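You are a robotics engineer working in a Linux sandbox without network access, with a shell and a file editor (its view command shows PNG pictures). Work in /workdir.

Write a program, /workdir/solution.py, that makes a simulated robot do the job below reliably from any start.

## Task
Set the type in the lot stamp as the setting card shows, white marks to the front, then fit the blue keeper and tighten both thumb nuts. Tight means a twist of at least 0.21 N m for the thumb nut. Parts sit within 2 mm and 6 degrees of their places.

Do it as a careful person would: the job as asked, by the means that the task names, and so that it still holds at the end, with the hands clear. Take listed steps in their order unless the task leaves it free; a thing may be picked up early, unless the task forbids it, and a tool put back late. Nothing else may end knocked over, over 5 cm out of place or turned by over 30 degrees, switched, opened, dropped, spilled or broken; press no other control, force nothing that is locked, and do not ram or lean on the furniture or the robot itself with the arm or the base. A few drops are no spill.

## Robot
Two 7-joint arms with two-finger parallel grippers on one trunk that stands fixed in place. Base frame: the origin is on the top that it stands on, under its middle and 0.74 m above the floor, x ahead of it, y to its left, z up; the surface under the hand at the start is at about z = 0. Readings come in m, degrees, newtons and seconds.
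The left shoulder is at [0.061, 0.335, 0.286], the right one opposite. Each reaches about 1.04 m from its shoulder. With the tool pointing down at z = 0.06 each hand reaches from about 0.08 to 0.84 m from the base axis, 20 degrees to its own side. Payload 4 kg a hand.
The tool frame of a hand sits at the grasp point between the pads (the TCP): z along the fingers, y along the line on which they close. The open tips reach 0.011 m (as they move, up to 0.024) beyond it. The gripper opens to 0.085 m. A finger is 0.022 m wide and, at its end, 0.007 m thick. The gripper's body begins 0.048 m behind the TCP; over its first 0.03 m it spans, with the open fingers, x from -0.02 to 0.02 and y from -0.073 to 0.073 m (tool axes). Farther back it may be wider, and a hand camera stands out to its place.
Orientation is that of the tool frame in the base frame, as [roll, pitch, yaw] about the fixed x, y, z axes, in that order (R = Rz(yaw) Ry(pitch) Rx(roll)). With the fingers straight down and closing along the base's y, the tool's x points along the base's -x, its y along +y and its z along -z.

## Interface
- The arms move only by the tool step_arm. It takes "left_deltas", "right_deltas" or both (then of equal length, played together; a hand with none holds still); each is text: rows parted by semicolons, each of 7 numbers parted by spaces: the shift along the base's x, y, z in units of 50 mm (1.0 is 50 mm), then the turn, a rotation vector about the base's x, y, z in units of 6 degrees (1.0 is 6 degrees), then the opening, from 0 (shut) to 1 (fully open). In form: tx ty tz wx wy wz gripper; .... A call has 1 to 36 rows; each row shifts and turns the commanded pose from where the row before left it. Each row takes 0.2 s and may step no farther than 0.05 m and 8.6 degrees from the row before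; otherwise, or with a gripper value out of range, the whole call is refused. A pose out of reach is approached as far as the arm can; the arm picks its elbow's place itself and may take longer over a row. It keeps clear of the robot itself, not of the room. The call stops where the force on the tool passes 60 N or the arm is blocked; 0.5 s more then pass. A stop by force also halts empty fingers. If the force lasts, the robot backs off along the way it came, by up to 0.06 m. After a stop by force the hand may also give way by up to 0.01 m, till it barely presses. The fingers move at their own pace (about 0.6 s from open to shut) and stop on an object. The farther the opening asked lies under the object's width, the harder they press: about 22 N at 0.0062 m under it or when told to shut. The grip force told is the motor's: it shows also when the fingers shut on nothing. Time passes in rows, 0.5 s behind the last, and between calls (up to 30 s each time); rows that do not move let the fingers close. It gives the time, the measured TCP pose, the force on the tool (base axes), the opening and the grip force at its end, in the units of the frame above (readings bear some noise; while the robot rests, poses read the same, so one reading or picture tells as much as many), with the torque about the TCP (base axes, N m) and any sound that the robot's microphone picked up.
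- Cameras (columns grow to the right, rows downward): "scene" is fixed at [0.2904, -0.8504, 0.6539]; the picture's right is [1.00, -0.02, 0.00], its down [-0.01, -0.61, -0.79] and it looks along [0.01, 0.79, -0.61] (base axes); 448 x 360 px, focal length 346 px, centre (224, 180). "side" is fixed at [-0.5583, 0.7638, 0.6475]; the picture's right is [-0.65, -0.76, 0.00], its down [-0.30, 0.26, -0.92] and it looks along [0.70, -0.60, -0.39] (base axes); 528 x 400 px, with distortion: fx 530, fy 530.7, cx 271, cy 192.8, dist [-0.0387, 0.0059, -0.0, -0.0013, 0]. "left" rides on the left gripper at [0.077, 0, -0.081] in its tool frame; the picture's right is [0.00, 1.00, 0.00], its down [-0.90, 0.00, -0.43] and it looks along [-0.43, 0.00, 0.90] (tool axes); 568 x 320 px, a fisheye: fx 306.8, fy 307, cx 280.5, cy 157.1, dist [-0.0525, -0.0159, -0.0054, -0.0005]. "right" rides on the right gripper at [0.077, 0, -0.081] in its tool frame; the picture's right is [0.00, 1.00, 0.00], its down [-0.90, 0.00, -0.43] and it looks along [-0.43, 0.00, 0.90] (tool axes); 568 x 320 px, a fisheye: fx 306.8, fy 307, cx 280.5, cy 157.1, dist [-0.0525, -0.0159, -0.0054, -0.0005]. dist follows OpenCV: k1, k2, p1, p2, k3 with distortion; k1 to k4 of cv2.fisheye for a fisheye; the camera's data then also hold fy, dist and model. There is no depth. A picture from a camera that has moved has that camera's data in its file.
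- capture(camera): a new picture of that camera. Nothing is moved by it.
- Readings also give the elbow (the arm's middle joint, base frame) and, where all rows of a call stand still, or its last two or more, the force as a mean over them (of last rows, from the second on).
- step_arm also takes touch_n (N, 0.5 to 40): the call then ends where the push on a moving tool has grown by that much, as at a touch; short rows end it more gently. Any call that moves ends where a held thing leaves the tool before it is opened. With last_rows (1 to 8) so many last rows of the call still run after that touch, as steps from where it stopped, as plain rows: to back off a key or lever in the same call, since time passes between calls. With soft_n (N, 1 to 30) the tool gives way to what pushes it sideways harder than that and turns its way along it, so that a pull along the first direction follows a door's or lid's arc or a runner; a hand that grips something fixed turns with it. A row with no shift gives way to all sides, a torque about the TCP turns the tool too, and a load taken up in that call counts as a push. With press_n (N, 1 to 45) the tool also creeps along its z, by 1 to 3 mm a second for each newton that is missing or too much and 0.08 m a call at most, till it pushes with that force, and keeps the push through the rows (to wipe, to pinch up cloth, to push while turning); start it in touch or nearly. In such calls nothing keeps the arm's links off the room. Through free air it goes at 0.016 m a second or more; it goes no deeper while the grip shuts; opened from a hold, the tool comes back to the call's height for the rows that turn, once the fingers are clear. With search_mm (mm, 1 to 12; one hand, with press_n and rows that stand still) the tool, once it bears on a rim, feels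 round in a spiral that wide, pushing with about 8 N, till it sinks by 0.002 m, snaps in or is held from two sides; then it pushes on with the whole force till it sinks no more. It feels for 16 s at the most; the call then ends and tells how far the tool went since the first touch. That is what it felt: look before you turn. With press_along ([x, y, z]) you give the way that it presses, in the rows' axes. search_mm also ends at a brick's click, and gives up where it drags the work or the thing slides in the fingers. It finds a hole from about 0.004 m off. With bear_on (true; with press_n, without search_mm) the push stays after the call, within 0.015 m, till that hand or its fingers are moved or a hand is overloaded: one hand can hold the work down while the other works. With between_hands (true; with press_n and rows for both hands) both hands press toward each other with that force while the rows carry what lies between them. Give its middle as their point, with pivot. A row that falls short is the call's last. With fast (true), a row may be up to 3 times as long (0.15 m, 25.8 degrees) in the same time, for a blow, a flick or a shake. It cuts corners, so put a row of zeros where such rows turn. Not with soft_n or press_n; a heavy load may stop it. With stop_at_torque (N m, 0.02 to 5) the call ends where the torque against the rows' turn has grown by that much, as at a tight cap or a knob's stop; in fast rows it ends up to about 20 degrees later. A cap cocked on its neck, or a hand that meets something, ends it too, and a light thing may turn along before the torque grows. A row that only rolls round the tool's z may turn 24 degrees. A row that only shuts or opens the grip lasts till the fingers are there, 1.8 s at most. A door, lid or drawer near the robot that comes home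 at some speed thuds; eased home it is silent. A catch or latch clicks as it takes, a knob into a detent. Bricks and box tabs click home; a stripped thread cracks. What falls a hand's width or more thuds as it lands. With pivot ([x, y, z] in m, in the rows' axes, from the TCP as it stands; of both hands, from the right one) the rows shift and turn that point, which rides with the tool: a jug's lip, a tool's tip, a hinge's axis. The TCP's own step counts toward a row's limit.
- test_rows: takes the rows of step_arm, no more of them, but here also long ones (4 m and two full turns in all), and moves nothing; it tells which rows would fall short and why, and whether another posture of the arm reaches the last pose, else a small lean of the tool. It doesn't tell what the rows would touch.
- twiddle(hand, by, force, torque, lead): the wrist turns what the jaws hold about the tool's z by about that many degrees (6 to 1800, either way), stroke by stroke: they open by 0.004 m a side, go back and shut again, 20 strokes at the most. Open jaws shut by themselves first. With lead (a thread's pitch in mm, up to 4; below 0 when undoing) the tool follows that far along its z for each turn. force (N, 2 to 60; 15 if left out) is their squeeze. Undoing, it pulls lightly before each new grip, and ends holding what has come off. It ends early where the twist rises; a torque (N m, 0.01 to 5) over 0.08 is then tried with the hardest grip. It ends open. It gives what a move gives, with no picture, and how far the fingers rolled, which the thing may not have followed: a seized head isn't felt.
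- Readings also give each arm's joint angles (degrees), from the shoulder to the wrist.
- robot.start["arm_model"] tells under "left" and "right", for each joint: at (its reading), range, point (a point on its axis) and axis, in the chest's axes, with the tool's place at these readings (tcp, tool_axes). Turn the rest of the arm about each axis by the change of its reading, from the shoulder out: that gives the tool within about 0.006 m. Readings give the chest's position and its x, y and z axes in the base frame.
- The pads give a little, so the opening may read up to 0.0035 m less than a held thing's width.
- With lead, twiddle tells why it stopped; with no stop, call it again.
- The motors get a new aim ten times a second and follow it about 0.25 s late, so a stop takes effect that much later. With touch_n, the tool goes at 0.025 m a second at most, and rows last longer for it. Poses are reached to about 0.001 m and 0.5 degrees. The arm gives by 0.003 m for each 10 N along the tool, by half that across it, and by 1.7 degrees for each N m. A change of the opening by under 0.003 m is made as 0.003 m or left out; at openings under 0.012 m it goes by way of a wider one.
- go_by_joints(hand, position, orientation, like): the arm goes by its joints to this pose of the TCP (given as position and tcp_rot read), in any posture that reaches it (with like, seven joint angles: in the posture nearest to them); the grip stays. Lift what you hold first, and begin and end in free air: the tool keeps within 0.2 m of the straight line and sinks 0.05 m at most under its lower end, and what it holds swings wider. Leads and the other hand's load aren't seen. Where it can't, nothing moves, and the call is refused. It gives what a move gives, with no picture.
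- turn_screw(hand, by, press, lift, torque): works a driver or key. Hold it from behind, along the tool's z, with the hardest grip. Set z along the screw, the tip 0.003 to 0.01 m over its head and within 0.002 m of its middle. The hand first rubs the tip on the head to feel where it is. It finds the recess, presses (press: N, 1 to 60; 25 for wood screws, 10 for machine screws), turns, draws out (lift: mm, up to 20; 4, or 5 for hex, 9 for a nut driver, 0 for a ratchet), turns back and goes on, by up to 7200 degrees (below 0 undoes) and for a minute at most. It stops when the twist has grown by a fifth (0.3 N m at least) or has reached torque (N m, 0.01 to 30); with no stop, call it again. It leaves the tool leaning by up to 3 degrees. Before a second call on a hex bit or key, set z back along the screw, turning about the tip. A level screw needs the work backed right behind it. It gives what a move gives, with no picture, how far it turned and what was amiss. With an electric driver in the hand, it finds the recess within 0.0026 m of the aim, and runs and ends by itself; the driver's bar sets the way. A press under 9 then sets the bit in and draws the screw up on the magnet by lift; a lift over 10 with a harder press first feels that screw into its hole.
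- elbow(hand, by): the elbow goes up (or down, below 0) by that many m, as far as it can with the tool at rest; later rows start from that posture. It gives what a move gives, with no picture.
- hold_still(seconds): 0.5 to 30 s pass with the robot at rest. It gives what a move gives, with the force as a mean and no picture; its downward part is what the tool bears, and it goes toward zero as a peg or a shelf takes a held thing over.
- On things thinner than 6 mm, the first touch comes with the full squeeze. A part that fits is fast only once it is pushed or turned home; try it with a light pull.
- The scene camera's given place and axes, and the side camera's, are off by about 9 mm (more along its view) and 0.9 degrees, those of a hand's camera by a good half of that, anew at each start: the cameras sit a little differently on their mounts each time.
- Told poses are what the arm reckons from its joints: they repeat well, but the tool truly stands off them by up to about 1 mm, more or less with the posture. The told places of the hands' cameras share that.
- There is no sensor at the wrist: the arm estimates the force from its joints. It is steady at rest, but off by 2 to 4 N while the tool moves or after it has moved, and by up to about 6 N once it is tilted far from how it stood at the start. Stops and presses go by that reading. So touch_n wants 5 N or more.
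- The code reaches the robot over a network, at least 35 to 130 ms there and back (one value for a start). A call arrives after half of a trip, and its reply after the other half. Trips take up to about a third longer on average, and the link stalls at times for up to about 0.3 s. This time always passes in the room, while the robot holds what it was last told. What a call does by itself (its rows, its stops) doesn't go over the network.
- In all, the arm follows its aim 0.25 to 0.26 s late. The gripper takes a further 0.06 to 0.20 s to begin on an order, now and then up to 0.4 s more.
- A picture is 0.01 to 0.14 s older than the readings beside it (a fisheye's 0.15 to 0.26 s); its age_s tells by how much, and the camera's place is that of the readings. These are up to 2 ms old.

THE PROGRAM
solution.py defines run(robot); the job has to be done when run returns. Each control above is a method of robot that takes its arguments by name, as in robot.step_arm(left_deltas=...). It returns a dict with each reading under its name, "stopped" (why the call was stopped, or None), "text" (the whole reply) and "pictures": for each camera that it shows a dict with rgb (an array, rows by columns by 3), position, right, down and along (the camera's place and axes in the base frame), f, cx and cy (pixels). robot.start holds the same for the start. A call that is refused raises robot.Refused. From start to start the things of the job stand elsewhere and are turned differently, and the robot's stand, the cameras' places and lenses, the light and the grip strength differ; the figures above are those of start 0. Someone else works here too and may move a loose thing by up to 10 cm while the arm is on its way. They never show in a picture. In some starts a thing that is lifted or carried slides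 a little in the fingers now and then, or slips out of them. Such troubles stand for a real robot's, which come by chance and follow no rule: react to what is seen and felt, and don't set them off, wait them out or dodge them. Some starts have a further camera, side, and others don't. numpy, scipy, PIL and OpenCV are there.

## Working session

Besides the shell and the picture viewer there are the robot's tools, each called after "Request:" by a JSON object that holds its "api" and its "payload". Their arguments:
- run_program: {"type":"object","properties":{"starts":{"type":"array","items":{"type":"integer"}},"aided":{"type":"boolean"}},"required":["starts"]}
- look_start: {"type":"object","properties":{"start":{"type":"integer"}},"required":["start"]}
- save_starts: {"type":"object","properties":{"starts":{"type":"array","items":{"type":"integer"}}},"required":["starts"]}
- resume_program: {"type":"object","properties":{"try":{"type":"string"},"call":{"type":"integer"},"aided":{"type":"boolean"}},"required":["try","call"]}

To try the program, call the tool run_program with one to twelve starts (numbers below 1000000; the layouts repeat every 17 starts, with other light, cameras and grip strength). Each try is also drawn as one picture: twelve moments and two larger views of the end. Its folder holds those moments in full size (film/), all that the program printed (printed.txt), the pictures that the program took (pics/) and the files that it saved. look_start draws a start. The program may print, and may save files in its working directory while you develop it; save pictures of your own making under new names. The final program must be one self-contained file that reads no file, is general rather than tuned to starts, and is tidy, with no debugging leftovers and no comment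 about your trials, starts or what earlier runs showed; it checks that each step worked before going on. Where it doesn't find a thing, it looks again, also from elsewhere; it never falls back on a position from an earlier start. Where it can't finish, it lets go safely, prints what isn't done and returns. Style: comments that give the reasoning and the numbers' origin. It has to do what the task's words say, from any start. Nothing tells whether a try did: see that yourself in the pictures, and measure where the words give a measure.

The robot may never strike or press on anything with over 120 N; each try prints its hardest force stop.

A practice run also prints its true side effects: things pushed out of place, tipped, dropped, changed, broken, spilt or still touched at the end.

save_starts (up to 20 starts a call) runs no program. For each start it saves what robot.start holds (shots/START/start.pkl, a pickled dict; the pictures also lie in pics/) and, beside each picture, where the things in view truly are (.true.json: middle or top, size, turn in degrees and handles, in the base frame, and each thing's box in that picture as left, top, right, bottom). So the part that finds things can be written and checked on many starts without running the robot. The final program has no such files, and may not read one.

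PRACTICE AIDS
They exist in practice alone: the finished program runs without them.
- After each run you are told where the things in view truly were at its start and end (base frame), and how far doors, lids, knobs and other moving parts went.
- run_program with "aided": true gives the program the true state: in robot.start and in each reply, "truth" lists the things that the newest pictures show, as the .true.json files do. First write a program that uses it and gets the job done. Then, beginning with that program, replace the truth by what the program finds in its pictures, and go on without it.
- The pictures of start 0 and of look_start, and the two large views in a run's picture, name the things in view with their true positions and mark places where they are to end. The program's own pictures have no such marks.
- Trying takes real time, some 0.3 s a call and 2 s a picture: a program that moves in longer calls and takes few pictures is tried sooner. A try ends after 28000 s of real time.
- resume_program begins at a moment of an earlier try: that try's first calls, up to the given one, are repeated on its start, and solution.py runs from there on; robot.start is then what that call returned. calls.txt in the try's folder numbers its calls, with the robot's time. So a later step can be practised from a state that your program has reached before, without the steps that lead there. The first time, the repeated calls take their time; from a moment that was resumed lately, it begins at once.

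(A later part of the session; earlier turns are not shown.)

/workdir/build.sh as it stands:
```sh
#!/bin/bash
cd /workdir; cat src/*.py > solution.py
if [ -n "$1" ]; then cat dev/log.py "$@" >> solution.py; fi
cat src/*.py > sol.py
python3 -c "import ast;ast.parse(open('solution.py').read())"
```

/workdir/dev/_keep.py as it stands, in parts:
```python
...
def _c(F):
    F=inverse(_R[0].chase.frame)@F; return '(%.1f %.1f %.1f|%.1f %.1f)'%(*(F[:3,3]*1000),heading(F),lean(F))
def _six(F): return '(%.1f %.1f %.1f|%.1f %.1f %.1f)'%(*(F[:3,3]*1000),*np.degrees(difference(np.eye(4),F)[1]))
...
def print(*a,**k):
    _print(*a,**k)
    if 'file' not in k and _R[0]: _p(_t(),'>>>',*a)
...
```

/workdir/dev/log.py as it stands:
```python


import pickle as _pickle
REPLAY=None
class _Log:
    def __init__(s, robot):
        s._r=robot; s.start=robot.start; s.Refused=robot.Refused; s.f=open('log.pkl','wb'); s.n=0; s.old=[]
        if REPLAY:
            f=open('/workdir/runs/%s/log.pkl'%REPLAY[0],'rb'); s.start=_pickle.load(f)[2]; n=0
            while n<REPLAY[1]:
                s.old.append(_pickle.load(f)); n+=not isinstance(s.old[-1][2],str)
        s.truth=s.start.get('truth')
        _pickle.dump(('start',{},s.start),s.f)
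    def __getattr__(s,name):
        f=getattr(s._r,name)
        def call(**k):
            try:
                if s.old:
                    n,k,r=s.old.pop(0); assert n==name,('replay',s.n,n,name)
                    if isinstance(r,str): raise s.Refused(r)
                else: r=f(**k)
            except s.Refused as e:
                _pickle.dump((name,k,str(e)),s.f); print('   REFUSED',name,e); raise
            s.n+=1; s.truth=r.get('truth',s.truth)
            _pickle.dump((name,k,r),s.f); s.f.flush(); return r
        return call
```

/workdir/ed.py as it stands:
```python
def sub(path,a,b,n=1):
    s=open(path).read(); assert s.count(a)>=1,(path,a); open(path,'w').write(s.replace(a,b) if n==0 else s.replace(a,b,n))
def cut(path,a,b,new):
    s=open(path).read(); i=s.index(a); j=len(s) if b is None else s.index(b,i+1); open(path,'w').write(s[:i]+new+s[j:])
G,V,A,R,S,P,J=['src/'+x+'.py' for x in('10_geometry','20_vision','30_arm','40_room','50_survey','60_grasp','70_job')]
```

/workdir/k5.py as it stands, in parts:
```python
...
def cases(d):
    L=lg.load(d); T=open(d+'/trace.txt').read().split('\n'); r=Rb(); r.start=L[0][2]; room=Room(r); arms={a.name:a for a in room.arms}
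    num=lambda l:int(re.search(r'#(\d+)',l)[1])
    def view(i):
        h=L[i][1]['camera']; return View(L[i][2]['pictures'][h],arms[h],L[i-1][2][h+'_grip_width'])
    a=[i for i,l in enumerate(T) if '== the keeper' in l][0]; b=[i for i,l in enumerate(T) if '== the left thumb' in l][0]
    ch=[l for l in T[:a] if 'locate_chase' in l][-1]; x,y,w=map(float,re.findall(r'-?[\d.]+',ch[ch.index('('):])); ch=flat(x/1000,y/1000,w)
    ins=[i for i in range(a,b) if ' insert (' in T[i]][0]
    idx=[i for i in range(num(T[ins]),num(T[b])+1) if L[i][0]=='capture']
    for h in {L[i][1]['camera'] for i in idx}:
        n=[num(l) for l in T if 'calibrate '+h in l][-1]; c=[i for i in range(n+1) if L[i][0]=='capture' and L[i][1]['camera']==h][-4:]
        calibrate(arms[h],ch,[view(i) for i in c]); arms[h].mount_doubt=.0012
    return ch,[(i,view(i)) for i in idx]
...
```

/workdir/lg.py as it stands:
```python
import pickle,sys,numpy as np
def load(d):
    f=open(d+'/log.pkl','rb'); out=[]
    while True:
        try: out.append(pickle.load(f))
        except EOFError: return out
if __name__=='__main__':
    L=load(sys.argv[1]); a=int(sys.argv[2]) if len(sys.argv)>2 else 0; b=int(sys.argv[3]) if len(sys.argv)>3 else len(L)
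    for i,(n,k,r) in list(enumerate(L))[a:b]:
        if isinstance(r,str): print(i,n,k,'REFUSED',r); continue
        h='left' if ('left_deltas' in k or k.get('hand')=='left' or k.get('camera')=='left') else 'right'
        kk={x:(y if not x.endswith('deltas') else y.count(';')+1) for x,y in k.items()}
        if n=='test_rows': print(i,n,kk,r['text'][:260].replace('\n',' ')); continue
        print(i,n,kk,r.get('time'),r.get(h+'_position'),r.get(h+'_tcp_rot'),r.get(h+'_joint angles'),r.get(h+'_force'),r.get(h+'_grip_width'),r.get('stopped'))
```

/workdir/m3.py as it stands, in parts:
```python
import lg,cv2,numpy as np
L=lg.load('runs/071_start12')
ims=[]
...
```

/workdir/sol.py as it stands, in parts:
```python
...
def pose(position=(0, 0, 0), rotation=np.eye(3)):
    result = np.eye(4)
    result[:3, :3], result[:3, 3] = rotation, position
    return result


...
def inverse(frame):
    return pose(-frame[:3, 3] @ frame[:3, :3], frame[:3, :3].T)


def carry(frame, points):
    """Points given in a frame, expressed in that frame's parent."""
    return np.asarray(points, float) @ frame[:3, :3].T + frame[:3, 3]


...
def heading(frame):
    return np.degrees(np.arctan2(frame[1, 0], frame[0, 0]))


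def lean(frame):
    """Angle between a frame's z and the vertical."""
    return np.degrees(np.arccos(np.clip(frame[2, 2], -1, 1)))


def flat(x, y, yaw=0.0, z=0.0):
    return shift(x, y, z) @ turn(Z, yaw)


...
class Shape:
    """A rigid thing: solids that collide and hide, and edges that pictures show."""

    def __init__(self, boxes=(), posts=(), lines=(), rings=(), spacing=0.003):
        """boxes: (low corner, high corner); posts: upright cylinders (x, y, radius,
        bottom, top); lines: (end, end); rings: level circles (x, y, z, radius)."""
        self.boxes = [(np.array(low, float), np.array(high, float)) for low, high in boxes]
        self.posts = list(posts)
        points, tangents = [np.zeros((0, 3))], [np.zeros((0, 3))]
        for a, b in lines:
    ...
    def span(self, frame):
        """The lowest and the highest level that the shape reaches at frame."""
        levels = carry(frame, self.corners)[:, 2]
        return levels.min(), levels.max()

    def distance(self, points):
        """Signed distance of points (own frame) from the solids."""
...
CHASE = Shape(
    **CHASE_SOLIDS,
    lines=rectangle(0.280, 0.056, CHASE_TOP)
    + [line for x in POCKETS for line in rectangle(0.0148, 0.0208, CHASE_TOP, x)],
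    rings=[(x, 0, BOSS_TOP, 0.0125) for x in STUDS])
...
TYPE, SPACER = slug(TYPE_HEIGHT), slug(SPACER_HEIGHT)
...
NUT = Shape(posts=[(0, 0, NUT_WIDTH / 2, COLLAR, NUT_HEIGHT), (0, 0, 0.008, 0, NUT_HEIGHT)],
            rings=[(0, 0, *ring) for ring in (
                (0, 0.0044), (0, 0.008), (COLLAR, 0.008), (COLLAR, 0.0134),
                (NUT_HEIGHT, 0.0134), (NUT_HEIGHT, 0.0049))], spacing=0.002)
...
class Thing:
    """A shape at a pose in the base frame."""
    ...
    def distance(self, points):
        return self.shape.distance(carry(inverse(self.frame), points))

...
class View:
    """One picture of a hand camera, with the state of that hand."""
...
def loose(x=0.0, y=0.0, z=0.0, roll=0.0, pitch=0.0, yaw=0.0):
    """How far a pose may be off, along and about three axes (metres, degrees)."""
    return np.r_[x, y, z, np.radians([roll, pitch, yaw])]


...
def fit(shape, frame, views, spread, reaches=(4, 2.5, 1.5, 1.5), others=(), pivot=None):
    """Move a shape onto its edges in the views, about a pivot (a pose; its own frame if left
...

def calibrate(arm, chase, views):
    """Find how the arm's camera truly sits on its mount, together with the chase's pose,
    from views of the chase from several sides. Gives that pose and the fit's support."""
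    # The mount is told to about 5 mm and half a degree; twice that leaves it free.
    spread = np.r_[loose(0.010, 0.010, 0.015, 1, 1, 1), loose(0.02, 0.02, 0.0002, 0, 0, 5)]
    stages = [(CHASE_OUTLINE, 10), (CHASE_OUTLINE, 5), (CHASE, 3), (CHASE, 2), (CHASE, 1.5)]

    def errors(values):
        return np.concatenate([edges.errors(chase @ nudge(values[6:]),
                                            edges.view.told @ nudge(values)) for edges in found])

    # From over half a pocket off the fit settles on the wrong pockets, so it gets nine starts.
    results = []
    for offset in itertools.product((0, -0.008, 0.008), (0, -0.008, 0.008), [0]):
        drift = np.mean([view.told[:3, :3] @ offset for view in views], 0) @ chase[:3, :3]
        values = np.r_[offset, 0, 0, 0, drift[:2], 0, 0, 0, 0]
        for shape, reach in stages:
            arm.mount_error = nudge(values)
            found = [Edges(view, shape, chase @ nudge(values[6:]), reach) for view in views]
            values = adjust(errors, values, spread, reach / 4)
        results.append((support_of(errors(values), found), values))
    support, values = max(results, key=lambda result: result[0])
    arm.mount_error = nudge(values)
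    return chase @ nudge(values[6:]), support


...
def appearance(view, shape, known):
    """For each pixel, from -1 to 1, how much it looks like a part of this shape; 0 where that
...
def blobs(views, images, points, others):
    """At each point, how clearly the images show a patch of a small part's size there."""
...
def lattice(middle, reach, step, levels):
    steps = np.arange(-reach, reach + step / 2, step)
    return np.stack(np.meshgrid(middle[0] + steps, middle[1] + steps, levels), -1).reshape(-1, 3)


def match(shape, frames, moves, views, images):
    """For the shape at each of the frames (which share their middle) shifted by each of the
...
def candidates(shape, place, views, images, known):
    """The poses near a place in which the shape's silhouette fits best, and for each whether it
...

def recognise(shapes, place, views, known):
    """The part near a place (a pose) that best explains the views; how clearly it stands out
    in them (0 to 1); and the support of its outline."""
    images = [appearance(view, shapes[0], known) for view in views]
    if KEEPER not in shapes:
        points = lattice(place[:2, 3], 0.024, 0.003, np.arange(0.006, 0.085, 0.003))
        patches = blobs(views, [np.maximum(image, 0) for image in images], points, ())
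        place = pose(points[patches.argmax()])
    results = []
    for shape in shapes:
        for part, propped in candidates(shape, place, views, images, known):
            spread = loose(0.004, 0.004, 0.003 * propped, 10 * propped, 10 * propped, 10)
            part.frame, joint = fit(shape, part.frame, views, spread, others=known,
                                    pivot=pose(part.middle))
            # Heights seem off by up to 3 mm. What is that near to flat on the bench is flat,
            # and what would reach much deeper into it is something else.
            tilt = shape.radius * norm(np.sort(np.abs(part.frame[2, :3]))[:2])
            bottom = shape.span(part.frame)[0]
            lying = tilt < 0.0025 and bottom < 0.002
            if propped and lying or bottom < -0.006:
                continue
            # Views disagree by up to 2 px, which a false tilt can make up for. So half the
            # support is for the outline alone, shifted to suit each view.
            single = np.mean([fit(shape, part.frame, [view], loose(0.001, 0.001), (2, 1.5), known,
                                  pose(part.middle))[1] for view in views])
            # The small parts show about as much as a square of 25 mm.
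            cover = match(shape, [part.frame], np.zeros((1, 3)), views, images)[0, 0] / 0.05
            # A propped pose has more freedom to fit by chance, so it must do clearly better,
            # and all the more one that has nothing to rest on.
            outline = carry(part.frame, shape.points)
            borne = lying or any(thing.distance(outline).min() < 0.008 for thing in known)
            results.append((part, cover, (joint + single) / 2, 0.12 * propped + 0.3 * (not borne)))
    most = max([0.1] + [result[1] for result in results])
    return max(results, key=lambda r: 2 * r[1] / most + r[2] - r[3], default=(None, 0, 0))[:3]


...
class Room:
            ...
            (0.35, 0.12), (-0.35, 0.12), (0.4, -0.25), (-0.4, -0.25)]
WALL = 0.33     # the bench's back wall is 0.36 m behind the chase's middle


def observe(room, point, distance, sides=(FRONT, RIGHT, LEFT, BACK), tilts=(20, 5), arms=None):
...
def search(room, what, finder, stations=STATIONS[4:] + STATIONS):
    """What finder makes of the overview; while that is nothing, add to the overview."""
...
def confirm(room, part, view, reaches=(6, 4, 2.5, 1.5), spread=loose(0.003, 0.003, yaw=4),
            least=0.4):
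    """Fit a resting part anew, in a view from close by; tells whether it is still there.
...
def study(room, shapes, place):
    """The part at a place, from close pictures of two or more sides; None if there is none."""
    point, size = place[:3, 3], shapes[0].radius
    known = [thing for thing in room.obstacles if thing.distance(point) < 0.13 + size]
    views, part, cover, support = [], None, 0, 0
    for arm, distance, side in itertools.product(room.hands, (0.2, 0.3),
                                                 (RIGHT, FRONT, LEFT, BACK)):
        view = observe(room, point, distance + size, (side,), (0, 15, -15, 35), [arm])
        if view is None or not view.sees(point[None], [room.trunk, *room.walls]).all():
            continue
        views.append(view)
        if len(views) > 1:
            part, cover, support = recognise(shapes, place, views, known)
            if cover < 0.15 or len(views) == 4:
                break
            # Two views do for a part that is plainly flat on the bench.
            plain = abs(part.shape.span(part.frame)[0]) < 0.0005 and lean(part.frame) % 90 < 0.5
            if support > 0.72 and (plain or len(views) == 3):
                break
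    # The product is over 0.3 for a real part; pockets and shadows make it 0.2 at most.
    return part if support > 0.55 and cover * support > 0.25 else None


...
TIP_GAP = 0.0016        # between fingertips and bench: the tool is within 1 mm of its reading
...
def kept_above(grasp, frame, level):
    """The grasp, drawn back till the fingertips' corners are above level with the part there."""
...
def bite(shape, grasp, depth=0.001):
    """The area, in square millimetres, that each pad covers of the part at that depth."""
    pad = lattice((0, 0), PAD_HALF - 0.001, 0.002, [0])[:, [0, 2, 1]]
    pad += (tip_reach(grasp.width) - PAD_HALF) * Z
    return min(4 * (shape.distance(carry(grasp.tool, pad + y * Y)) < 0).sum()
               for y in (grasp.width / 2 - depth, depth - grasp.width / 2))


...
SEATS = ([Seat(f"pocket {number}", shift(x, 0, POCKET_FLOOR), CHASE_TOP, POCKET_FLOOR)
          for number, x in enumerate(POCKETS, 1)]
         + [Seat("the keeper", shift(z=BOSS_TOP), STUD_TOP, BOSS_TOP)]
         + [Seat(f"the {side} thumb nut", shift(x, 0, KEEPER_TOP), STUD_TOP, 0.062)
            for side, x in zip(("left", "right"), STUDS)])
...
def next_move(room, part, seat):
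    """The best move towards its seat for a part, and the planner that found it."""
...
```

View /workdir/m.png

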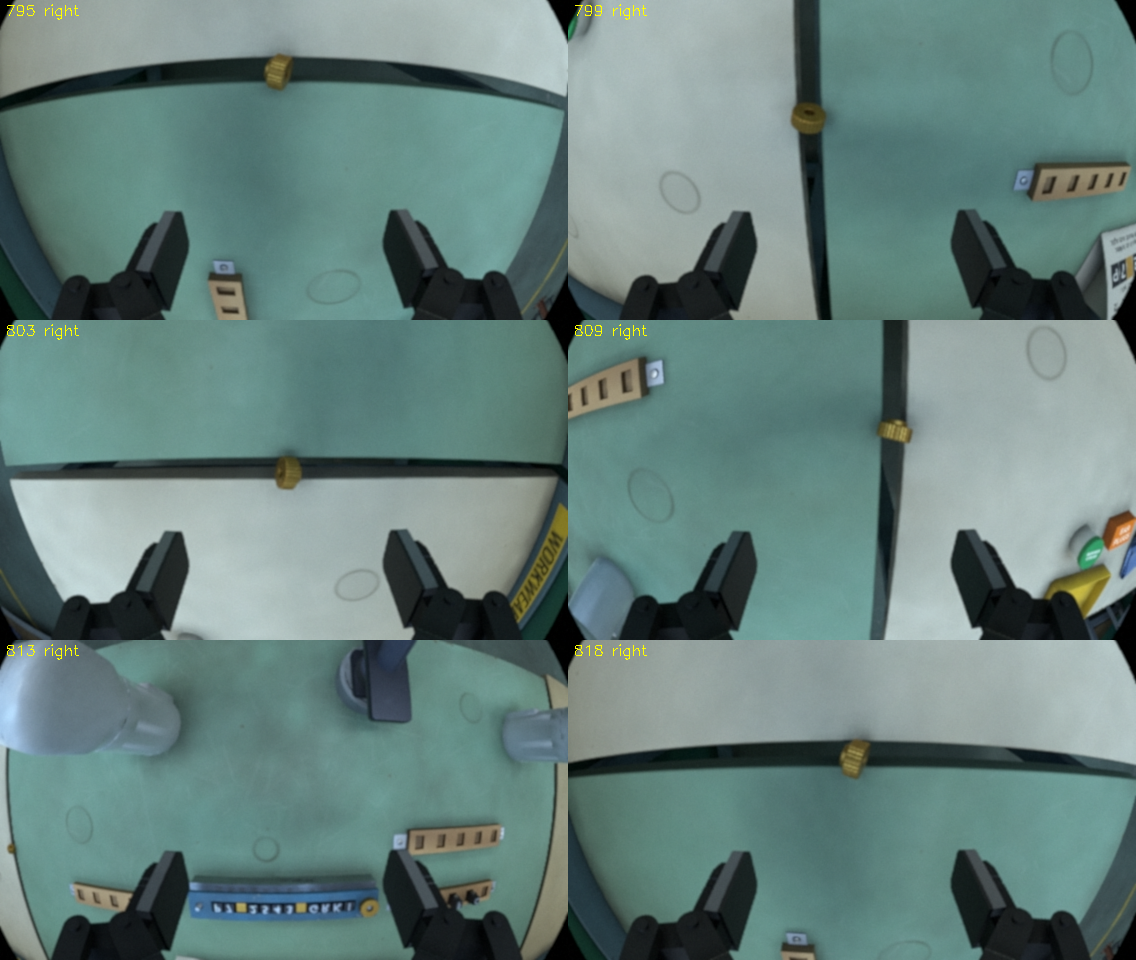

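```bash
cd /workdir; export OMP_NUM_THREADS=1 OPENBLAS_NUM_THREADS=1; cp clean_071.py solution.py; ./build.sh; cmp solution.py clean_071.py; sed -n 335,404p src/20_vision.py; sed -n 20,100p src/60_grasp.py; sed -n 185,278p src/60_grasp.py; grep -n "NUT = " -B3 -A12 src/10_geometry.py
```

```text
    covers = np.zeros((len(frames), len(moves)))
    middle = carry(frames[0], shape.middle)
    for view, image in zip(views, images):
        scale = view.focal[0] / norm(middle - view.eye)
        centre, places = view.project(middle), view.project(middle + moves)
        half = int(1.3 * scale * shape.radius) + 7
        margin = int(np.abs(places - centre).max()) + 2
        window = cv2.getRectSubPix(image, (2 * (half + margin) + 1,) * 2, tuple(centre))
        for frame, cover in zip(frames, covers):
            stencil = np.zeros((2 * half + 1,) * 2, np.float32)
            for hull in shape.hulls:
                pixels = (view.project(carry(frame, hull)) - centre + half) * 16
                cv2.fillConvexPoly(stencil, cv2.convexHull(pixels.astype(np.int32)), 1, shift=4)
            ring = cv2.dilate(stencil, np.ones((9, 9))) - stencil
            stencil = (stencil / stencil.sum() - ring / ring.sum()) * np.sqrt(stencil.sum())
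            overlap = cv2.matchTemplate(window, stencil, cv2.TM_CCORR)
            cover += sample(overlap, places - centre + margin) / scale / len(views)
    return covers


def stances(shape):
    """The turns in which a part may come to rest, in groups: one for each side that it can lie
    flat on, and a last one in which it needs a prop."""
    if shape is KEEPER:
        # One end on a stud tilts it by 14 degrees; its heading is roughly known.
        return [[turn(Z, yaw) @ turn(Y, pitch) @ turn(X, roll) for yaw in (-4, -2, 0, 2, 4)
                 for pitch in pitches for roll in rolls]
                for pitches, rolls in (([0], [0]), (range(-16, 17, 4), range(-60, 61, 15)))]

    def all_round(tilt, roll, count):
        return [turn(Z, yaw) @ turn(X, tilt) @ turn(Z, roll)
                for yaw in np.linspace(0, 360, count, False)]

    if shape is NUT:
        return [all_round(0, 0, 1), all_round(90, 0, 24), all_round(180, 0, 1),
                [stance for tilt in range(18, 180, 18) for stance in all_round(tilt, 0, 12)]]
    return [*(all_round(*side, 24) for side in ((0, 0), (90, 0), (90, 90), (180, 0))),
            [stance for tilt in range(18, 180, 18) for roll in range(0, 180, 30)
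             for stance in all_round(tilt, roll, round(22 * np.sin(np.radians(tilt))))]]


def is_sunk(part, known):
    """Whether a part would be inside another thing. Chase and holders are open down the middle."""
    for thing in known:
        local = carry(inverse(thing.frame) @ part.frame, part.shape.core)
        solid = (np.abs(local[:, 1]) > SHANK[1] / 2) | (thing.shape not in (CHASE, HOLDER))
        if (solid & (thing.shape.distance(local) < 0)).any():
            return True
    return False


def candidates(shape, place, views, images, known):
    """The poses near a place in which the shape's silhouette fits best, and for each whether it
    needs a prop: many of those that do, and a few for each side and each level top."""
    reach, groups = 0.03 if shape is KEEPER else 0.012, stances(shape)
    for group in groups:
        propped = group is groups[-1]
        frames = [place @ stance @ shift(*-shape.middle) for stance in group]
        moves = lattice((0, 0), reach, reach / 10, np.linspace(-reach, reach, 11) if propped else 0)
        # The place's height is its least sure part, so the bench is tried in any case.
        rises = LEVELS - shape.span(frames[0])[0]
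        for rise in [0] if propped else rises[(np.abs(rises) < 2 * reach) | (LEVELS == 0)]:
            raised = shift(z=rise) @ frames
            covers = match(shape, raised, moves, views, images)
            parts = (Thing(shape, pose(moves[covers[index].argmax()]) @ raised[index])
                     for index in np.argsort(-covers.max(1)))
            for part in itertools.islice((part for part in parts if not is_sunk(part, known)),
                                         16 if propped else 3):
                yield part, propped

    about the closing line, raises the camera."""
    return Grasp(shift(x, 0, z) @ DOWN @ turn(Y, tilt) @ shift(z=-tip_reach(width)), width)


def kept_above(grasp, frame, level):
    """The grasp, drawn back till the fingertips' corners are above level with the part there."""
    tool = frame @ grasp.tool
    corners = [(x, y, tip_reach(grasp.width)) for x in (-PAD_HALF, PAD_HALF)
               for y in (-grasp.width / 2 - 0.012, grasp.width / 2 + 0.012)]
    short = max(level - carry(tool, corners)[:, 2].min(), 0)
    return Grasp(inverse(frame) @ drawn_back(tool, short), grasp.width)


def setting_grasps(shape):
    """Grasps with which a part can be put in its final place."""
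    if shape is NUT:
        # By its upper half: with the nut home, the turning fingers pass 3 mm over the type.
        return [grasp_at(0, 0.008, 0, NUT_WIDTH)]
    if shape is KEEPER:
        return [kept_above(grasp_at(0, 0, tilt, KEEPER_WIDTH), np.eye(4), TIP_GAP)
                for tilt in (0, -10, -20)]
    # Across the row, the camera over the pockets still empty. The fingers end 2.4 mm above
    # the chase and 2 mm short of the neighbour's shank, whose face is 10 mm from the middle.
    grasps = []
    for tilt in (0, -8, 8, -16, 16):
        x = PAD_HALF * (np.cos(np.radians(tilt)) + np.tan(np.radians(max(tilt, 0)))) - 0.008
        grasps.append(kept_above(grasp_at(x, 0, tilt, SHANK[1]), np.eye(4), 0.015))
    return grasps


def moving_grasps(part, reach=0.03, skew=0):
    """Every grasp worth trying on a part that may lie anyhow: across it or from end to end,
    from all round, at the pads' middle or nearer their edges, with the tips more or less deep.
    The keeper is taken up to reach from its middle. skew turns the hand about the vertical."""
    shape = part.shape
    turns = [turn(Z, side) for side in range(0, 360, {NUT: 30, KEEPER: 180}.get(shape, 90))]
    turns += [turn(X, 90), turn(X, -90)] * (shape in (TYPE, SPACER))
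    turns = turn(part.frame[2, :3], skew) @ turns
    asides, depths = (-0.006, 0, 0.006), (0.006, 0)
    if shape is KEEPER:
        # It is so thin that tips which reach only to its middle ride up over its edges.
        asides, depths = np.arange(-reach, reach + 0.01, 0.03), (0.006,)
    for axes, tilt, x, depth in itertools.product(turns, range(0, 360, 15),
                                                  sorted(asides, key=abs), depths):
        width = round(np.ptp(shape.corners @ axes[:3, 1]), 3)
        grasp = Grasp(pose(shape.middle) @ axes @ turn(Y, tilt) @ DOWN
                      @ shift(x, 0, depth - tip_reach(width)), width)
        if slant(part.frame @ grasp.tool) < MOST_SLANT:
            yield kept_above(grasp, part.frame, shape.span(part.frame)[0] + TIP_GAP)


def bite(shape, grasp, depth=0.001):
    """The area, in square millimetres, that each pad covers of the part at that depth."""
    pad = lattice((0, 0), PAD_HALF - 0.001, 0.002, [0])[:, [0, 2, 1]]
    pad += (tip_reach(grasp.width) - PAD_HALF) * Z
    return min(4 * (shape.distance(carry(grasp.tool, pad + y * Y)) < 0).sum()
               for y in (grasp.width / 2 - depth, depth - grasp.width / 2))


def likenesses(shape):
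    """The turns that leave a part looking the same."""
    if shape is TYPE:
        return [np.eye(4)]
    return [turn(Z, angle) for angle in range(0, 360, 30 if shape is NUT else 180)]


def slant(tool):
    return 180 - lean(tool)


def drawn_back(tool, height):
    """The tool raised by height, within the plane of its pads."""
    up = Z - tool[2, 1] * tool[:3, 1]
    return pose(up * height / up[2]) @ tool


def overhead(tool, least=0.04):
    """The tool drawn back to the height at which it crosses the bench."""
    return drawn_back(tool, max(LOW - tool[2, 3], least))


        # With the tool upright an arm works best from 0.3 to 0.6 m off its foot.
        awkward = sum(max(0.3 - r, r - 0.6, 0) for r in reach)
        if gap > 0.015:
            rated.append((20 * max(0.045 - gap, 0) + 3 * awkward + apart(spot, part.frame), spot))
    spots = []
    for _, spot in sorted(rated, key=lambda entry: entry[0]):
        if all(apart(spot, other) > 0.07 for other in spots):
            spots.append(spot)
    sides = (0, 180) if part.shape is KEEPER else (0, 90, 180, 270)
    return [spot @ turn(Z, side) for spot in spots[:3] for side in sides]


def on_bench(shape, attitude):
    """The frame of a shape that is turned like attitude and rests over the origin."""
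    frame = pose(rotation=attitude[:3, :3]) @ shift(*-shape.middle)
    return shift(z=-shape.span(frame)[0]) @ frame


def bench_moves(room, part, attitudes, cost=0):
    """The moves that put a part on a free spot in one of these attitudes."""
    shape, spots, moves = part.shape, free_spots(room, part), []
    picks = list(moving_grasps(part))
    for attitude in attitudes:
        stance = on_bench(shape, attitude)
        for grasp in picks:
            if slant(stance @ grasp.tool) < MOST_SLANT:
                grasp = kept_above(grasp, stance, TIP_GAP)
                area = bite(shape, grasp)
                moves += [Move(arm, part, grasp, spot @ stance, cost + 100 / area + rank / 20)
                          for rank, spot in enumerate(spots) for arm in room.hands
                          if area >= LEAST_BITE]
    return moves


def detour(room, part, goal):
    """The easiest move that puts a part on a free spot, for a better grasp from there. Camera
    and wrist keep the hand within 35 degrees one way and 65 the other, so it turns a part by a
    quarter at most: one that is head down or hemmed in is first laid on its side."""
    standing = [np.eye(4)]
    lying = [turn(axis, way) for axis in (X, Y) for way in (90, -90) if part.shape is not KEEPER]

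    def outlook(frame):
        last, cost = part.frame, 0
        for way in (0, 180)[:1 + (part.tumbled and lean(frame) < 10)]:
            room.note(part, frame @ turn(Z, way))
            if lean(part.frame) < 10:
                cost += 8 / (1 + part.tumbled) * (direct_move(room, part, goal) is None)
            else:
                cost += 20 * (cheapest(bench_moves(room, part, standing)) is None)
        room.note(part, last)
        return cost

    # Laying it down costs the move that stands it up again, which is 6 or more, and a risk.
    return cheapest(bench_moves(room, part, standing)
                    + bench_moves(room, part, lying, 20 if part.set_aside else 10), outlook)


def drag(room, part, goal):
    """The easiest move that slides a part over the bench, out of a corner where it cannot be
    lifted. As the bench bears its weight, the keeper may be taken by an end for that, and a
    small part askew, by its edges."""
    def gaps(frame):
        outline = carry(frame, part.shape.points)
        return np.array([thing.distance(outline).min() for thing in others])

    def outlook(frame):
        last = part.frame
        room.note(part, frame)
        ready = lean(frame) < 10 and can_rise(room, part) and direct_move(room, part, goal)
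        room.note(part, last)
        return 0 if ready else 8 + 100 * max(0.06 - gaps(frame).min(), 0)

    others = [thing for thing in room.obstacles if thing is not part]
    # The part may slide along what it touches, but is to keep 4 mm from the rest.
    least = np.minimum(gaps(part.frame), 0.005) - 0.001
    ends = [pose(carry(turn(Z, bearing), length * X)) @ part.frame
            for length in (0.02, 0.04, 0.07, 0.1) for bearing in range(0, 360, 30)]
    ends = [end for end in ends
            if all((gaps(step) > least).all() for step in between(part.frame, end, 0.01, 1))]
    moves = []
    for skew in (0,) if part.shape is KEEPER else (0, 15, -15, 30, -30, 45):
        for grasp in moving_grasps(part, 0.12, skew):
            area = bite(part.shape, grasp, grasp.width / 2 if skew else 0.001)
            moves += [Slide(arm, part, grasp, end,
                            100 / area + 10 * norm(grasp.tool[:2, 3]) + abs(skew) / 5)
                      for end in ends for arm in room.hands if area >= LEAST_BITE]
    return cheapest(moves, outlook)


def can_rise(room, part):
    """Whether a part can go straight up: the trunk's plate juts out over the bench."""
    below, above = (room.trunk.distance(carry(at_height(part.frame, z), part.shape.points)).min()
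                    for z in (0.02, 0.09))
    return above > min(0.008, below - 0.001)
249-
250-# The nut is a knurled disc on a collar, and takes to the thread only with the collar down.
251-NUT_WIDTH, NUT_HEIGHT, COLLAR = 0.028, 0.016, 0.004
252:NUT = Shape(posts=[(0, 0, NUT_WIDTH / 2, COLLAR, NUT_HEIGHT), (0, 0, 0.008, 0, NUT_HEIGHT)],
253-            rings=[(0, 0, *ring) for ring in (
254-                (0, 0.0044), (0, 0.008), (COLLAR, 0.008), (COLLAR, 0.0134),
255-                (NUT_HEIGHT, 0.0134), (NUT_HEIGHT, 0.0049))], spacing=0.002)
256-UPTURNED = shift(z=NUT_HEIGHT) @ turn(X, 180)
257-
258-# The heights at which a part can rest flat: bench, holder, chase and the tops of set type.
259-LEVELS = np.array([0, HOLDER_FLOOR, HOLDER_TOP, POCKET_FLOOR, CHASE_TOP, BOSS_TOP,
260-                   KEEPER_TOP, POCKET_FLOOR + TYPE_HEIGHT + 0.001])
261-
262-# The card leans back by 30 degrees. Its frame has its origin in the middle of the lower
263-# edge, y up the sheet and z out of it; the solid takes in the prop behind it.
264-CARD_STANCE = shift(z=0.0057) @ turn(X, 60)
```

```bash
cd /workdir; export OMP_NUM_THREADS=1 OPENBLAS_NUM_THREADS=1; cat > g1.py <<'EOF'
import lg,re,pickle,os,time
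from sol import *
import sol
class Rb:
    class Refused(Exception): pass
d='runs/071_start12'
L=lg.load(d); T=open(d+'/trace.txt').read().split('\n'); r=Rb(); r.start=L[0][2]; room=Room(r); arms={a.name:a for a in room.arms}
num=lambda l:int(re.search(r'#(\d+)',l)[1])
def view(i):
    h=L[i][1]['camera']; return View(L[i][2]['pictures'][h],arms[h],L[i-1][2][h+'_grip_width'])
ch=flat(.3254,-.1289,-89.84); h='right'
if os.path.exists('g1.pkl'): arms[h].mount_error=pickle.load(open('g1.pkl','rb'))
else:
    n=[num(l) for l in T if 'calibrate '+h in l][-1]; c=[i for i in range(n+1) if L[i][0]=='capture' and L[i][1]['camera']==h][-4:]
    print(calibrate(arms[h],ch,[view(i) for i in c])[1]); pickle.dump(arms[h].mount_error,open('g1.pkl','wb'))
arms[h].mount_doubt=.0012
def c(F):
    F=inverse(ch)@F; return '(%.1f %.1f %.1f|%.1f %.1f)'%(*(F[:3,3]*1000),heading(F),lean(F))
place=pose(carry(ch,(.63,-.035,.012)))
if __name__=='__main__':
  for ids in((795,799),(795,799,803,809)):
    views=[view(i) for i in ids]; known=[]
    images=[appearance(v,NUT,known) for v in views]
    points = lattice(place[:2, 3], 0.024, 0.003, np.arange(0.006, 0.085, 0.003))
    patches = blobs(views, [np.maximum(image, 0) for image in images], points, ())
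    pl = pose(points[patches.argmax()]); print('blob',c(pl))
    for part,propped in candidates(NUT,pl,views,images,known):
        f0=part.frame
        spread = loose(0.004, 0.004, 0.003 * propped, 10 * propped, 10 * propped, 10)
        part.frame, joint = fit(NUT, part.frame, views, spread, others=known,pivot=pose(part.middle))
        single = np.mean([fit(NUT, part.frame, [v], loose(0.001, 0.001), (2, 1.5), known,pose(part.middle))[1] for v in views])
        cover = match(NUT, [part.frame], np.zeros((1, 3)), views, images)[0, 0] / 0.05
        print(propped,c(f0),c(part.frame),'bottom %.1f joint %.2f single %.2f cover %.2f'%(NUT.span(part.frame)[0]*1000,joint,single,cover))
EOF
time python3 g1.py
```

```text
0.9613502935420744
blob (636.0 -38.0 12.0|89.8 0.0)
False (633.6 -38.0 0.0|89.8 0.0) (634.3 -39.6 0.0|89.3 0.0) bottom 0.0 joint 0.49 single 0.55 cover 0.79
False (634.8 -39.2 8.0|89.8 0.0) (633.8 -40.8 8.0|89.8 0.0) bottom 8.0 joint 0.27 single 0.42 cover 0.71
False (634.8 -40.4 16.0|89.8 0.0) (635.4 -40.0 16.0|89.1 0.0) bottom 16.0 joint 0.23 single 0.25 cover 0.61
False (634.8 -41.6 20.0|89.8 0.0) (635.9 -40.9 20.0|89.8 0.0) bottom 20.0 joint 0.25 single 0.24 cover 0.53
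False (638.8 -29.9 14.0|-30.2 90.0) (640.0 -29.7 14.0|-31.1 90.0) bottom 0.0 joint 0.38 single 0.44 cover 0.65
False (636.9 -29.1 14.0|-15.2 90.0) (636.5 -29.0 14.0|-14.0 90.0) bottom 0.0 joint 0.42 single 0.49 cover 0.64
False (641.7 -31.2 14.0|-45.2 90.0) (642.2 -30.8 14.0|-45.9 90.0) bottom 0.0 joint 0.40 single 0.39 cover 0.63
False (638.1 -29.1 22.0|-15.2 90.0) (635.4 -29.2 22.0|-12.8 90.0) bottom 8.0 joint 0.41 single 0.39 cover 0.50
False (640.0 -29.9 22.0|-30.2 90.0) (640.2 -29.3 22.0|-29.8 90.0) bottom 8.0 joint 0.40 single 0.39 cover 0.54
False (642.9 -31.2 22.0|-45.2 90.0) (642.4 -29.8 22.0|-37.1 90.0) bottom 8.0 joint 0.38 single 0.40 cover 0.52
False (641.2 -28.7 30.0|-30.2 90.0) (641.3 -29.0 30.0|-32.9 90.0) bottom 16.0 joint 0.36 single 0.39 cover 0.43
False (639.3 -27.9 30.0|-15.2 90.0) (636.2 -26.7 30.0|-10.9 90.0) bottom 16.0 joint 0.46 single 0.42 cover 0.36
False (644.1 -31.2 30.0|-45.2 90.0) (644.2 -30.7 30.0|-41.2 90.0) bottom 16.0 joint 0.39 single 0.36 cover 0.43
False (642.4 -28.7 34.0|-30.2 90.0) (640.2 -27.3 34.0|-22.2 90.0) bottom 20.0 joint 0.40 single 0.40 cover 0.37
False (639.3 -27.9 34.0|-15.2 90.0) (635.1 -26.5 34.0|-9.1 90.0) bottom 20.0 joint 0.38 single 0.38 cover 0.28
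False (623.0 -50.4 34.0|119.8 90.0) (622.3 -49.5 34.0|116.8 90.0) bottom 20.0 joint 0.24 single 0.23 cover 0.37
False (634.8 -36.8 16.0|89.8 180.0) (634.8 -38.5 16.0|92.9 180.0) bottom 0.0 joint 0.38 single 0.40 cover 0.79
False (634.8 -38.0 24.0|89.8 180.0) (636.2 -37.9 24.0|89.8 180.0) bottom 8.0 joint 0.34 single 0.37 cover 0.73
False (634.8 -40.4 32.0|89.8 180.0) (634.9 -40.6 32.0|89.8 180.0) bottom 16.0 joint 0.24 single 0.25 cover 0.67
False (634.8 -40.4 36.0|89.8 180.0) (635.1 -40.0 36.0|89.8 180.0) bottom 20.0 joint 0.23 single 0.23 cover 0.60
True (638.1 -30.0 0.1|-30.2 54.0) (637.6 -28.3 2.9|-23.8 59.1) bottom -7.0 joint 0.47 single 0.44 cover 0.84
True (630.3 -43.6 11.9|149.8 126.0) (630.8 -44.1 10.2|153.4 117.6) bottom -9.6 joint 0.42 single 0.40 cover 0.85
True (633.6 -45.7 14.3|179.8 126.0) (634.0 -44.9 11.9|174.3 120.9) bottom -8.3 joint 0.39 single 0.40 cover 0.83
True (633.6 -29.1 0.1|-0.2 54.0) (636.7 -28.3 4.5|-9.2 68.0) bottom -6.9 joint 0.53 single 0.55 cover 0.84
True (637.3 -38.0 19.6|-90.2 162.0) (636.5 -37.7 21.4|-86.8 159.8) bottom 1.5 joint 0.38 single 0.39 cover 0.78
True (631.4 -39.2 17.2|119.8 162.0) (632.3 -39.4 19.2|119.2 165.4) bottom 0.2 joint 0.41 single 0.41 cover 0.81
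True (638.0 -44.8 14.3|-150.2 126.0) (638.4 -44.0 14.2|-150.7 128.2) bottom -6.7 joint 0.31 single 0.33 cover 0.82
True (631.1 -38.0 19.6|89.8 162.0) (631.6 -38.7 18.1|89.9 163.3) bottom -1.2 joint 0.44 single 0.43 cover 0.81
True (636.0 -34.7 17.2|-30.2 162.0) (635.8 -33.9 17.1|-29.5 156.3) bottom -3.1 joint 0.46 single 0.47 cover 0.81
True (627.7 -38.0 18.5|89.8 144.0) (628.0 -37.8 17.8|84.9 142.6) bottom -3.4 joint 0.34 single 0.34 cover 0.81
True (636.9 -36.8 19.6|-60.2 162.0) (637.5 -36.5 20.8|-59.5 156.7) bottom 0.6 joint 0.39 single 0.38 cover 0.80
True (630.4 -31.2 4.9|29.8 54.0) (630.7 -30.3 2.5|29.6 52.1) bottom -6.1 joint 0.41 single 0.41 cover 0.83
True (637.1 -42.1 16.1|-150.2 144.0) (636.7 -41.0 14.4|-152.9 148.2) bottom -6.5 joint 0.41 single 0.41 cover 0.81
True (638.6 -29.0 4.7|-30.2 72.0) (637.0 -28.9 6.1|-16.5 74.6) bottom -6.3 joint 0.77 single 0.77 cover 0.81
True (631.5 -36.8 19.6|59.8 162.0) (630.2 -36.4 18.9|60.2 152.7) bottom -1.8 joint 0.39 single 0.38 cover 0.80
True (638.9 -40.4 0.7|-120.2 36.0) (638.9 -40.7 0.5|-119.7 34.8) bottom -4.2 joint 0.40 single 0.45 cover 0.83
blob (636.0 -38.0 6.0|89.8 0.0)
False (633.6 -38.0 0.0|89.8 0.0) (634.2 -39.5 0.0|89.8 0.0) bottom 0.0 joint 0.50 single 0.51 cover 0.75
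False (633.6 -38.0 8.0|89.8 0.0) (633.8 -37.2 8.0|94.8 0.0) bottom 8.0 joint 0.26 single 0.26 cover 0.65
False (632.4 -38.0 16.0|89.8 0.0) (632.6 -38.0 16.0|90.0 0.0) bottom 16.0 joint 0.24 single 0.25 cover 0.50
False (631.2 -36.8 20.0|89.8 0.0) (631.4 -37.1 20.0|89.9 0.0) bottom 20.0 joint 0.21 single 0.25 cover 0.40
False (638.8 -29.9 14.0|-30.2 90.0) (639.6 -29.8 14.0|-30.2 90.0) bottom -0.0 joint 0.42 single 0.44 cover 0.63
False (635.7 -27.9 14.0|-15.2 90.0) (636.4 -27.6 14.0|-14.2 90.0) bottom -0.0 joint 0.34 single 0.47 cover 0.63
False (640.5 -31.2 14.0|-45.2 90.0) (642.3 -32.4 14.0|-48.9 90.0) bottom -0.0 joint 0.43 single 0.42 cover 0.60
False (638.8 -28.7 22.0|-30.2 90.0) (639.8 -28.6 22.0|-26.9 90.0) bottom 8.0 joint 0.36 single 0.37 cover 0.47
False (626.0 -28.7 22.0|29.8 90.0) (624.8 -29.8 22.0|31.5 90.0) bottom 8.0 joint 0.36 single 0.37 cover 0.45
False (635.2 -44.9 22.0|-150.2 90.0) (635.3 -45.9 22.0|-147.8 90.0) bottom 8.0 joint 0.30 single 0.37 cover 0.45
False (634.8 -36.8 16.0|89.8 180.0) (635.5 -36.7 16.0|89.8 180.0) bottom 0.0 joint 0.38 single 0.41 cover 0.76
False (633.6 -38.0 24.0|89.8 180.0) (633.8 -37.3 24.0|96.5 180.0) bottom 8.0 joint 0.33 single 0.34 cover 0.71
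False (632.4 -38.0 32.0|89.8 180.0) (632.7 -36.7 32.0|90.1 180.0) bottom 16.0 joint 0.34 single 0.34 cover 0.55
False (632.4 -38.0 36.0|89.8 180.0) (632.5 -37.7 36.0|89.2 180.0) bottom 20.0 joint 0.25 single 0.30 cover 0.49
True (634.8 -29.1 3.7|-0.2 54.0) (636.9 -28.5 4.3|-6.0 58.1) bottom -5.4 joint 0.42 single 0.48 cover 0.78
True (634.8 -45.7 13.1|179.8 126.0) (634.7 -45.1 12.9|175.2 120.7) bottom -7.3 joint 0.38 single 0.38 cover 0.78
True (638.0 -31.2 3.7|-30.2 54.0) (637.0 -28.8 7.1|-19.0 72.5) bottom -5.0 joint 0.68 single 0.66 cover 0.80
True (630.3 -44.8 15.5|149.8 126.0) (630.5 -44.2 15.4|153.5 122.1) bottom -5.0 joint 0.35 single 0.39 cover 0.77
True (631.1 -38.0 18.4|89.8 162.0) (631.5 -38.6 16.9|96.0 164.3) bottom -2.3 joint 0.42 single 0.44 cover 0.76
True (631.4 -39.2 18.4|119.8 162.0) (631.5 -39.2 17.9|120.7 160.2) bottom -1.9 joint 0.41 single 0.41 cover 0.76
True (631.5 -35.6 18.4|59.8 162.0) (630.5 -35.9 19.3|60.1 151.7) bottom -1.4 joint 0.39 single 0.40 cover 0.74
True (638.6 -29.0 5.9|-30.2 72.0) (636.7 -28.8 6.8|-15.5 74.8) bottom -5.6 joint 0.79 single 0.80 cover 0.79
True (633.6 -43.9 17.3|179.8 144.0) (633.3 -43.2 18.6|175.1 138.1) bottom -2.6 joint 0.36 single 0.35 cover 0.74
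True (639.5 -38.0 1.9|-90.2 36.0) (639.8 -38.3 1.2|-87.3 33.7) bottom -3.2 joint 0.47 single 0.49 cover 0.77
True (637.1 -43.3 17.3|-150.2 144.0) (636.5 -43.3 18.2|-153.8 145.2) bottom -2.9 joint 0.36 single 0.35 cover 0.76
True (632.4 -34.7 18.4|29.8 162.0) (633.5 -33.6 17.9|25.6 153.7) bottom -2.6 joint 0.43 single 0.49 cover 0.75
True (627.7 -38.0 17.3|89.8 144.0) (628.1 -37.9 18.4|87.7 142.4) bottom -2.8 joint 0.36 single 0.39 cover 0.75
True (636.0 -34.7 18.4|-30.2 162.0) (636.0 -33.9 18.1|-29.5 154.4) bottom -2.3 joint 0.50 single 0.50 cover 0.75
True (633.6 -34.3 18.4|-0.2 162.0) (634.9 -33.6 18.4|-3.6 153.1) bottom -2.2 joint 0.48 single 0.53 cover 0.75
True (631.3 -32.7 1.9|29.8 36.0) (632.7 -32.5 1.2|25.0 31.8) bottom -3.0 joint 0.47 single 0.50 cover 0.77
real	0m6.092s
user	0m5.299s
sys	0m0.194s
```

```bash
cd /workdir; export OMP_NUM_THREADS=1 OPENBLAS_NUM_THREADS=1
cat > e.py <<'EOF'
from ed import *
sub(V,'''def recognise(shapes, place, views, known):
    """The part near a place (a pose) that best explains the views; how clearly it stands out
    in them (0 to 1); and the support of its outline."""''','''def recognise(shapes, place, views, known, by_gap):
    """The part near a place (a pose) that best explains the views; how clearly it stands out
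    in them (0 to 1); and the support of its outline. by_gap is for a place at the bench's end."""''')
sub(V,'''            if propped and lying or bottom < -0.006:
                continue
''','''            # A nut that has rolled into the gap between two benches hangs some 6 mm deep.
            lodged = by_gap and -0.012 < bottom < -0.002
            if propped and lying or bottom < -0.006 and not lodged:
                continue
''')
sub(V,'''            borne = lying or any(thing.distance(outline).min() < 0.008 for thing in known)
''','''            borne = lying or lodged or any(thing.distance(outline).min() < 0.008 for thing in known)
''')
sub(S,'''WALL = 0.33     # the bench's back wall is 0.36 m behind the chase's middle
''','''WALL = 0.33     # the bench's back wall is 0.36 m behind the chase's middle
END = 0.57      # and its ends are 0.62 m to either side
''')
sub(S,'''    views, part, cover, support = [], None, 0, 0
''','''    by_gap = abs(carry(inverse(room.chase.frame), point)[0]) > END
    views, part, cover, support = [], None, 0, 0
''')
sub(S,"recognise(shapes, place, views, known)","recognise(shapes, place, views, known, by_gap)")
sub(P,'''            yield kept_above(grasp, part.frame, shape.span(part.frame)[0] + TIP_GAP)''','''            yield kept_above(grasp, part.frame, max(shape.span(part.frame)[0], 0) + TIP_GAP)''')
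EOF
python3 e.py; ./build.sh; python3 lint.py
cat > g2.py <<'EOF'
from g1 import *
for ids in((795,799),(795,799,803),(795,799,803,809),(818,822),(818,822,828)):
    t=time.time(); p,cov,sup=recognise((SPACER,NUT),place,[view(i) for i in ids],[],True); print(ids,p.shape is NUT,c(p.frame),round(cov,2),round(sup,2),round(time.time()-t,1))
    if len(ids)==3 and ids[0]==795: nut=p
room.readings.update(L[808][2]); room.chase=Thing(CHASE,ch,'chase'); room.things+= [room.chase,nut]
room.walls=[Thing(Shape([((-2, WALL, 0), (2, 1, 2))]), ch, "wall")]
for a in room.arms: a.calibrated=True
room.worker=arms['right']
for i in (809,818,828): print(confirm(room,nut,view(i)),c(nut.frame))
t=time.time(); m,pl=next_move(room,nut,SEATS[14]); print(pl.__name__,m.arm.name,c(m.pick),c(m.place),c(m.goal),m.grasp.width,bite(NUT,m.grasp),time.time()-t)
# where the bench's ends are
v=view(813) if 0 else None
EOF
time python3 g2.py; grep -n "class Arm" -A40 src/30_arm.py | head -70; sed -n 1,60p dev/trace.py | grep -n "_Log" ; cat build.sh; ls dev
```

```text
unused local match cover
2663 lines
(795, 799) True (637.0 -28.9 6.1|-16.5 74.6) 0.81 0.77 4.9
(795, 799, 803) True (637.0 -28.7 6.3|-17.0 75.0) 0.82 0.75 5.9
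(795, 799, 803, 809) True (636.7 -28.8 6.8|-15.5 74.8) 0.79 0.8 7.3
(818, 822) True (638.0 -28.8 4.6|-23.3 69.3) 0.83 0.63 4.1
(818, 822, 828) True (637.9 -28.4 4.8|-22.7 66.9) 0.83 0.52 6.2
True (636.7 -29.0 6.3|-14.6 75.0)
True (637.3 -28.7 6.3|-14.9 75.0)
True (637.1 -28.6 6.3|-14.9 75.0)
detour right (633.3 -50.6 28.6|70.3 134.9) (-55.8 -100.0 27.3|180.0 150.0) (-40.0 -100.0 0.0|90.0 0.0) 0.028 64 0.7826530933380127
18:class Arm:
19-    def __init__(self, room, name):
20-        self.room, self.name = room, name
21-        start = room.robot.start
22-        model = start["arm_model"][name]
23-        chest = pose(start["chest position"], np.array(start["chest axes"]).T)
24-        self.zero = np.radians(model["at"])
25-        self.limits = np.radians(model["range"])
26-        # Near a straight wrist, joints 5 and 7 flip round and end at their stops.
27-        self.limits[5, 0] = np.radians(8)
28-        self.pivots = carry(chest, model["point"])
29-        self.axes = np.array(model["axis"]) @ chest[:3, :3].T
30-        self.axes /= norm(self.axes, axis=1, keepdims=True)
31-        self.rest_tool = chest @ pose(model["tcp"], np.array(model["tool_axes"]).T)
32-        self.foot = self.pivots[0] * (1, 1, 0)
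33-
34-        self.mount = inverse(self.tool) @ camera_pose(start["pictures"][name])
35-        self.mat_tint = tint_of_mat(start["pictures"][name])
36-        self.mount_error = np.eye(4)
37-        self.mount_doubt = 0.008    # how far the fingers may be from their place in a picture
38-        self.aim = self.tool        # the commanded pose
39-        self.fixes = 1              # how many readings that is a mean of
40-        self.grip = FULL_OPENING    # the opening last asked for
41-        self.load = None            # the part that it holds,
42-        self.hold = None            # that part's frame in the tool's,
43-        self.load_width = None      # and the opening when it was gripped
44-        self.way_back = []          # from where it has stepped aside to
45-        self.dead_ends = []         # poses that it has tried for in vain
46-        self.calibrated = False     # whether its camera's true place has been found
47-
48-    def reading(self, what):
49-        return self.room.readings[f"{self.name}_{what}"]
50-
51-    @property
52-    def tool(self):
53-        angles = Rotation.from_euler("xyz", self.reading("tcp_rot"), degrees=True)
54-        return pose(self.reading("position"), angles.as_matrix())
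55-
56-    @property
57-    def joints(self):
58-        return np.radians(self.reading("joint angles"))
56:    _R[0]=_Room(_Log(robot)); return _R[0]
#!/bin/bash
cd /workdir; cat src/*.py > solution.py
if [ -n "$1" ]; then cat dev/log.py "$@" >> solution.py; fi
cat src/*.py > sol.py
python3 -c "import ast;ast.parse(open('solution.py').read())"
_both.py
_keep.py
alarm.py
askew.py
cmp.py
drops.py
flip.py
job0.py
job1.py
lift0.py
log.py
margin.py
only.py
only_survey.py
redrop.py
rep.py
shove.py
stress.py
stress2.py
survey0.py
survey1.py
swing.py
trace.py
real	0m29.721s
user	0m29.507s
sys	0m0.135s
```

```bash
cd /workdir; ./build.sh; cp solution.py final_072.py; grep -c "" solution.py; grep -n "open(\|pickle\|truth\|_p(" solution.py; ls runs | sed 's/.*start//' | sort -un > tried.txt; python3 - <<'EOF'
import random
tried={int(x) for x in open('/workdir/tried.txt') if x.strip().isdigit()}
r=random.Random(); out=[]; seen=set()
while len(out)<12:
    n=r.randrange(1000,999999)
    if n not in tried and n%17 not in seen: out.append(n); seen.add(n%17)
print(out,[n%17 for n in out])
EOF
```

```text
2662
[255428, 386735, 258509, 555758, 240573, 501059, 526330, 788236, 608923, 815936, 54905, 619884] [3, 2, 7, 11, 6, 1, 10, 14, 0, 4, 12, 13]
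```

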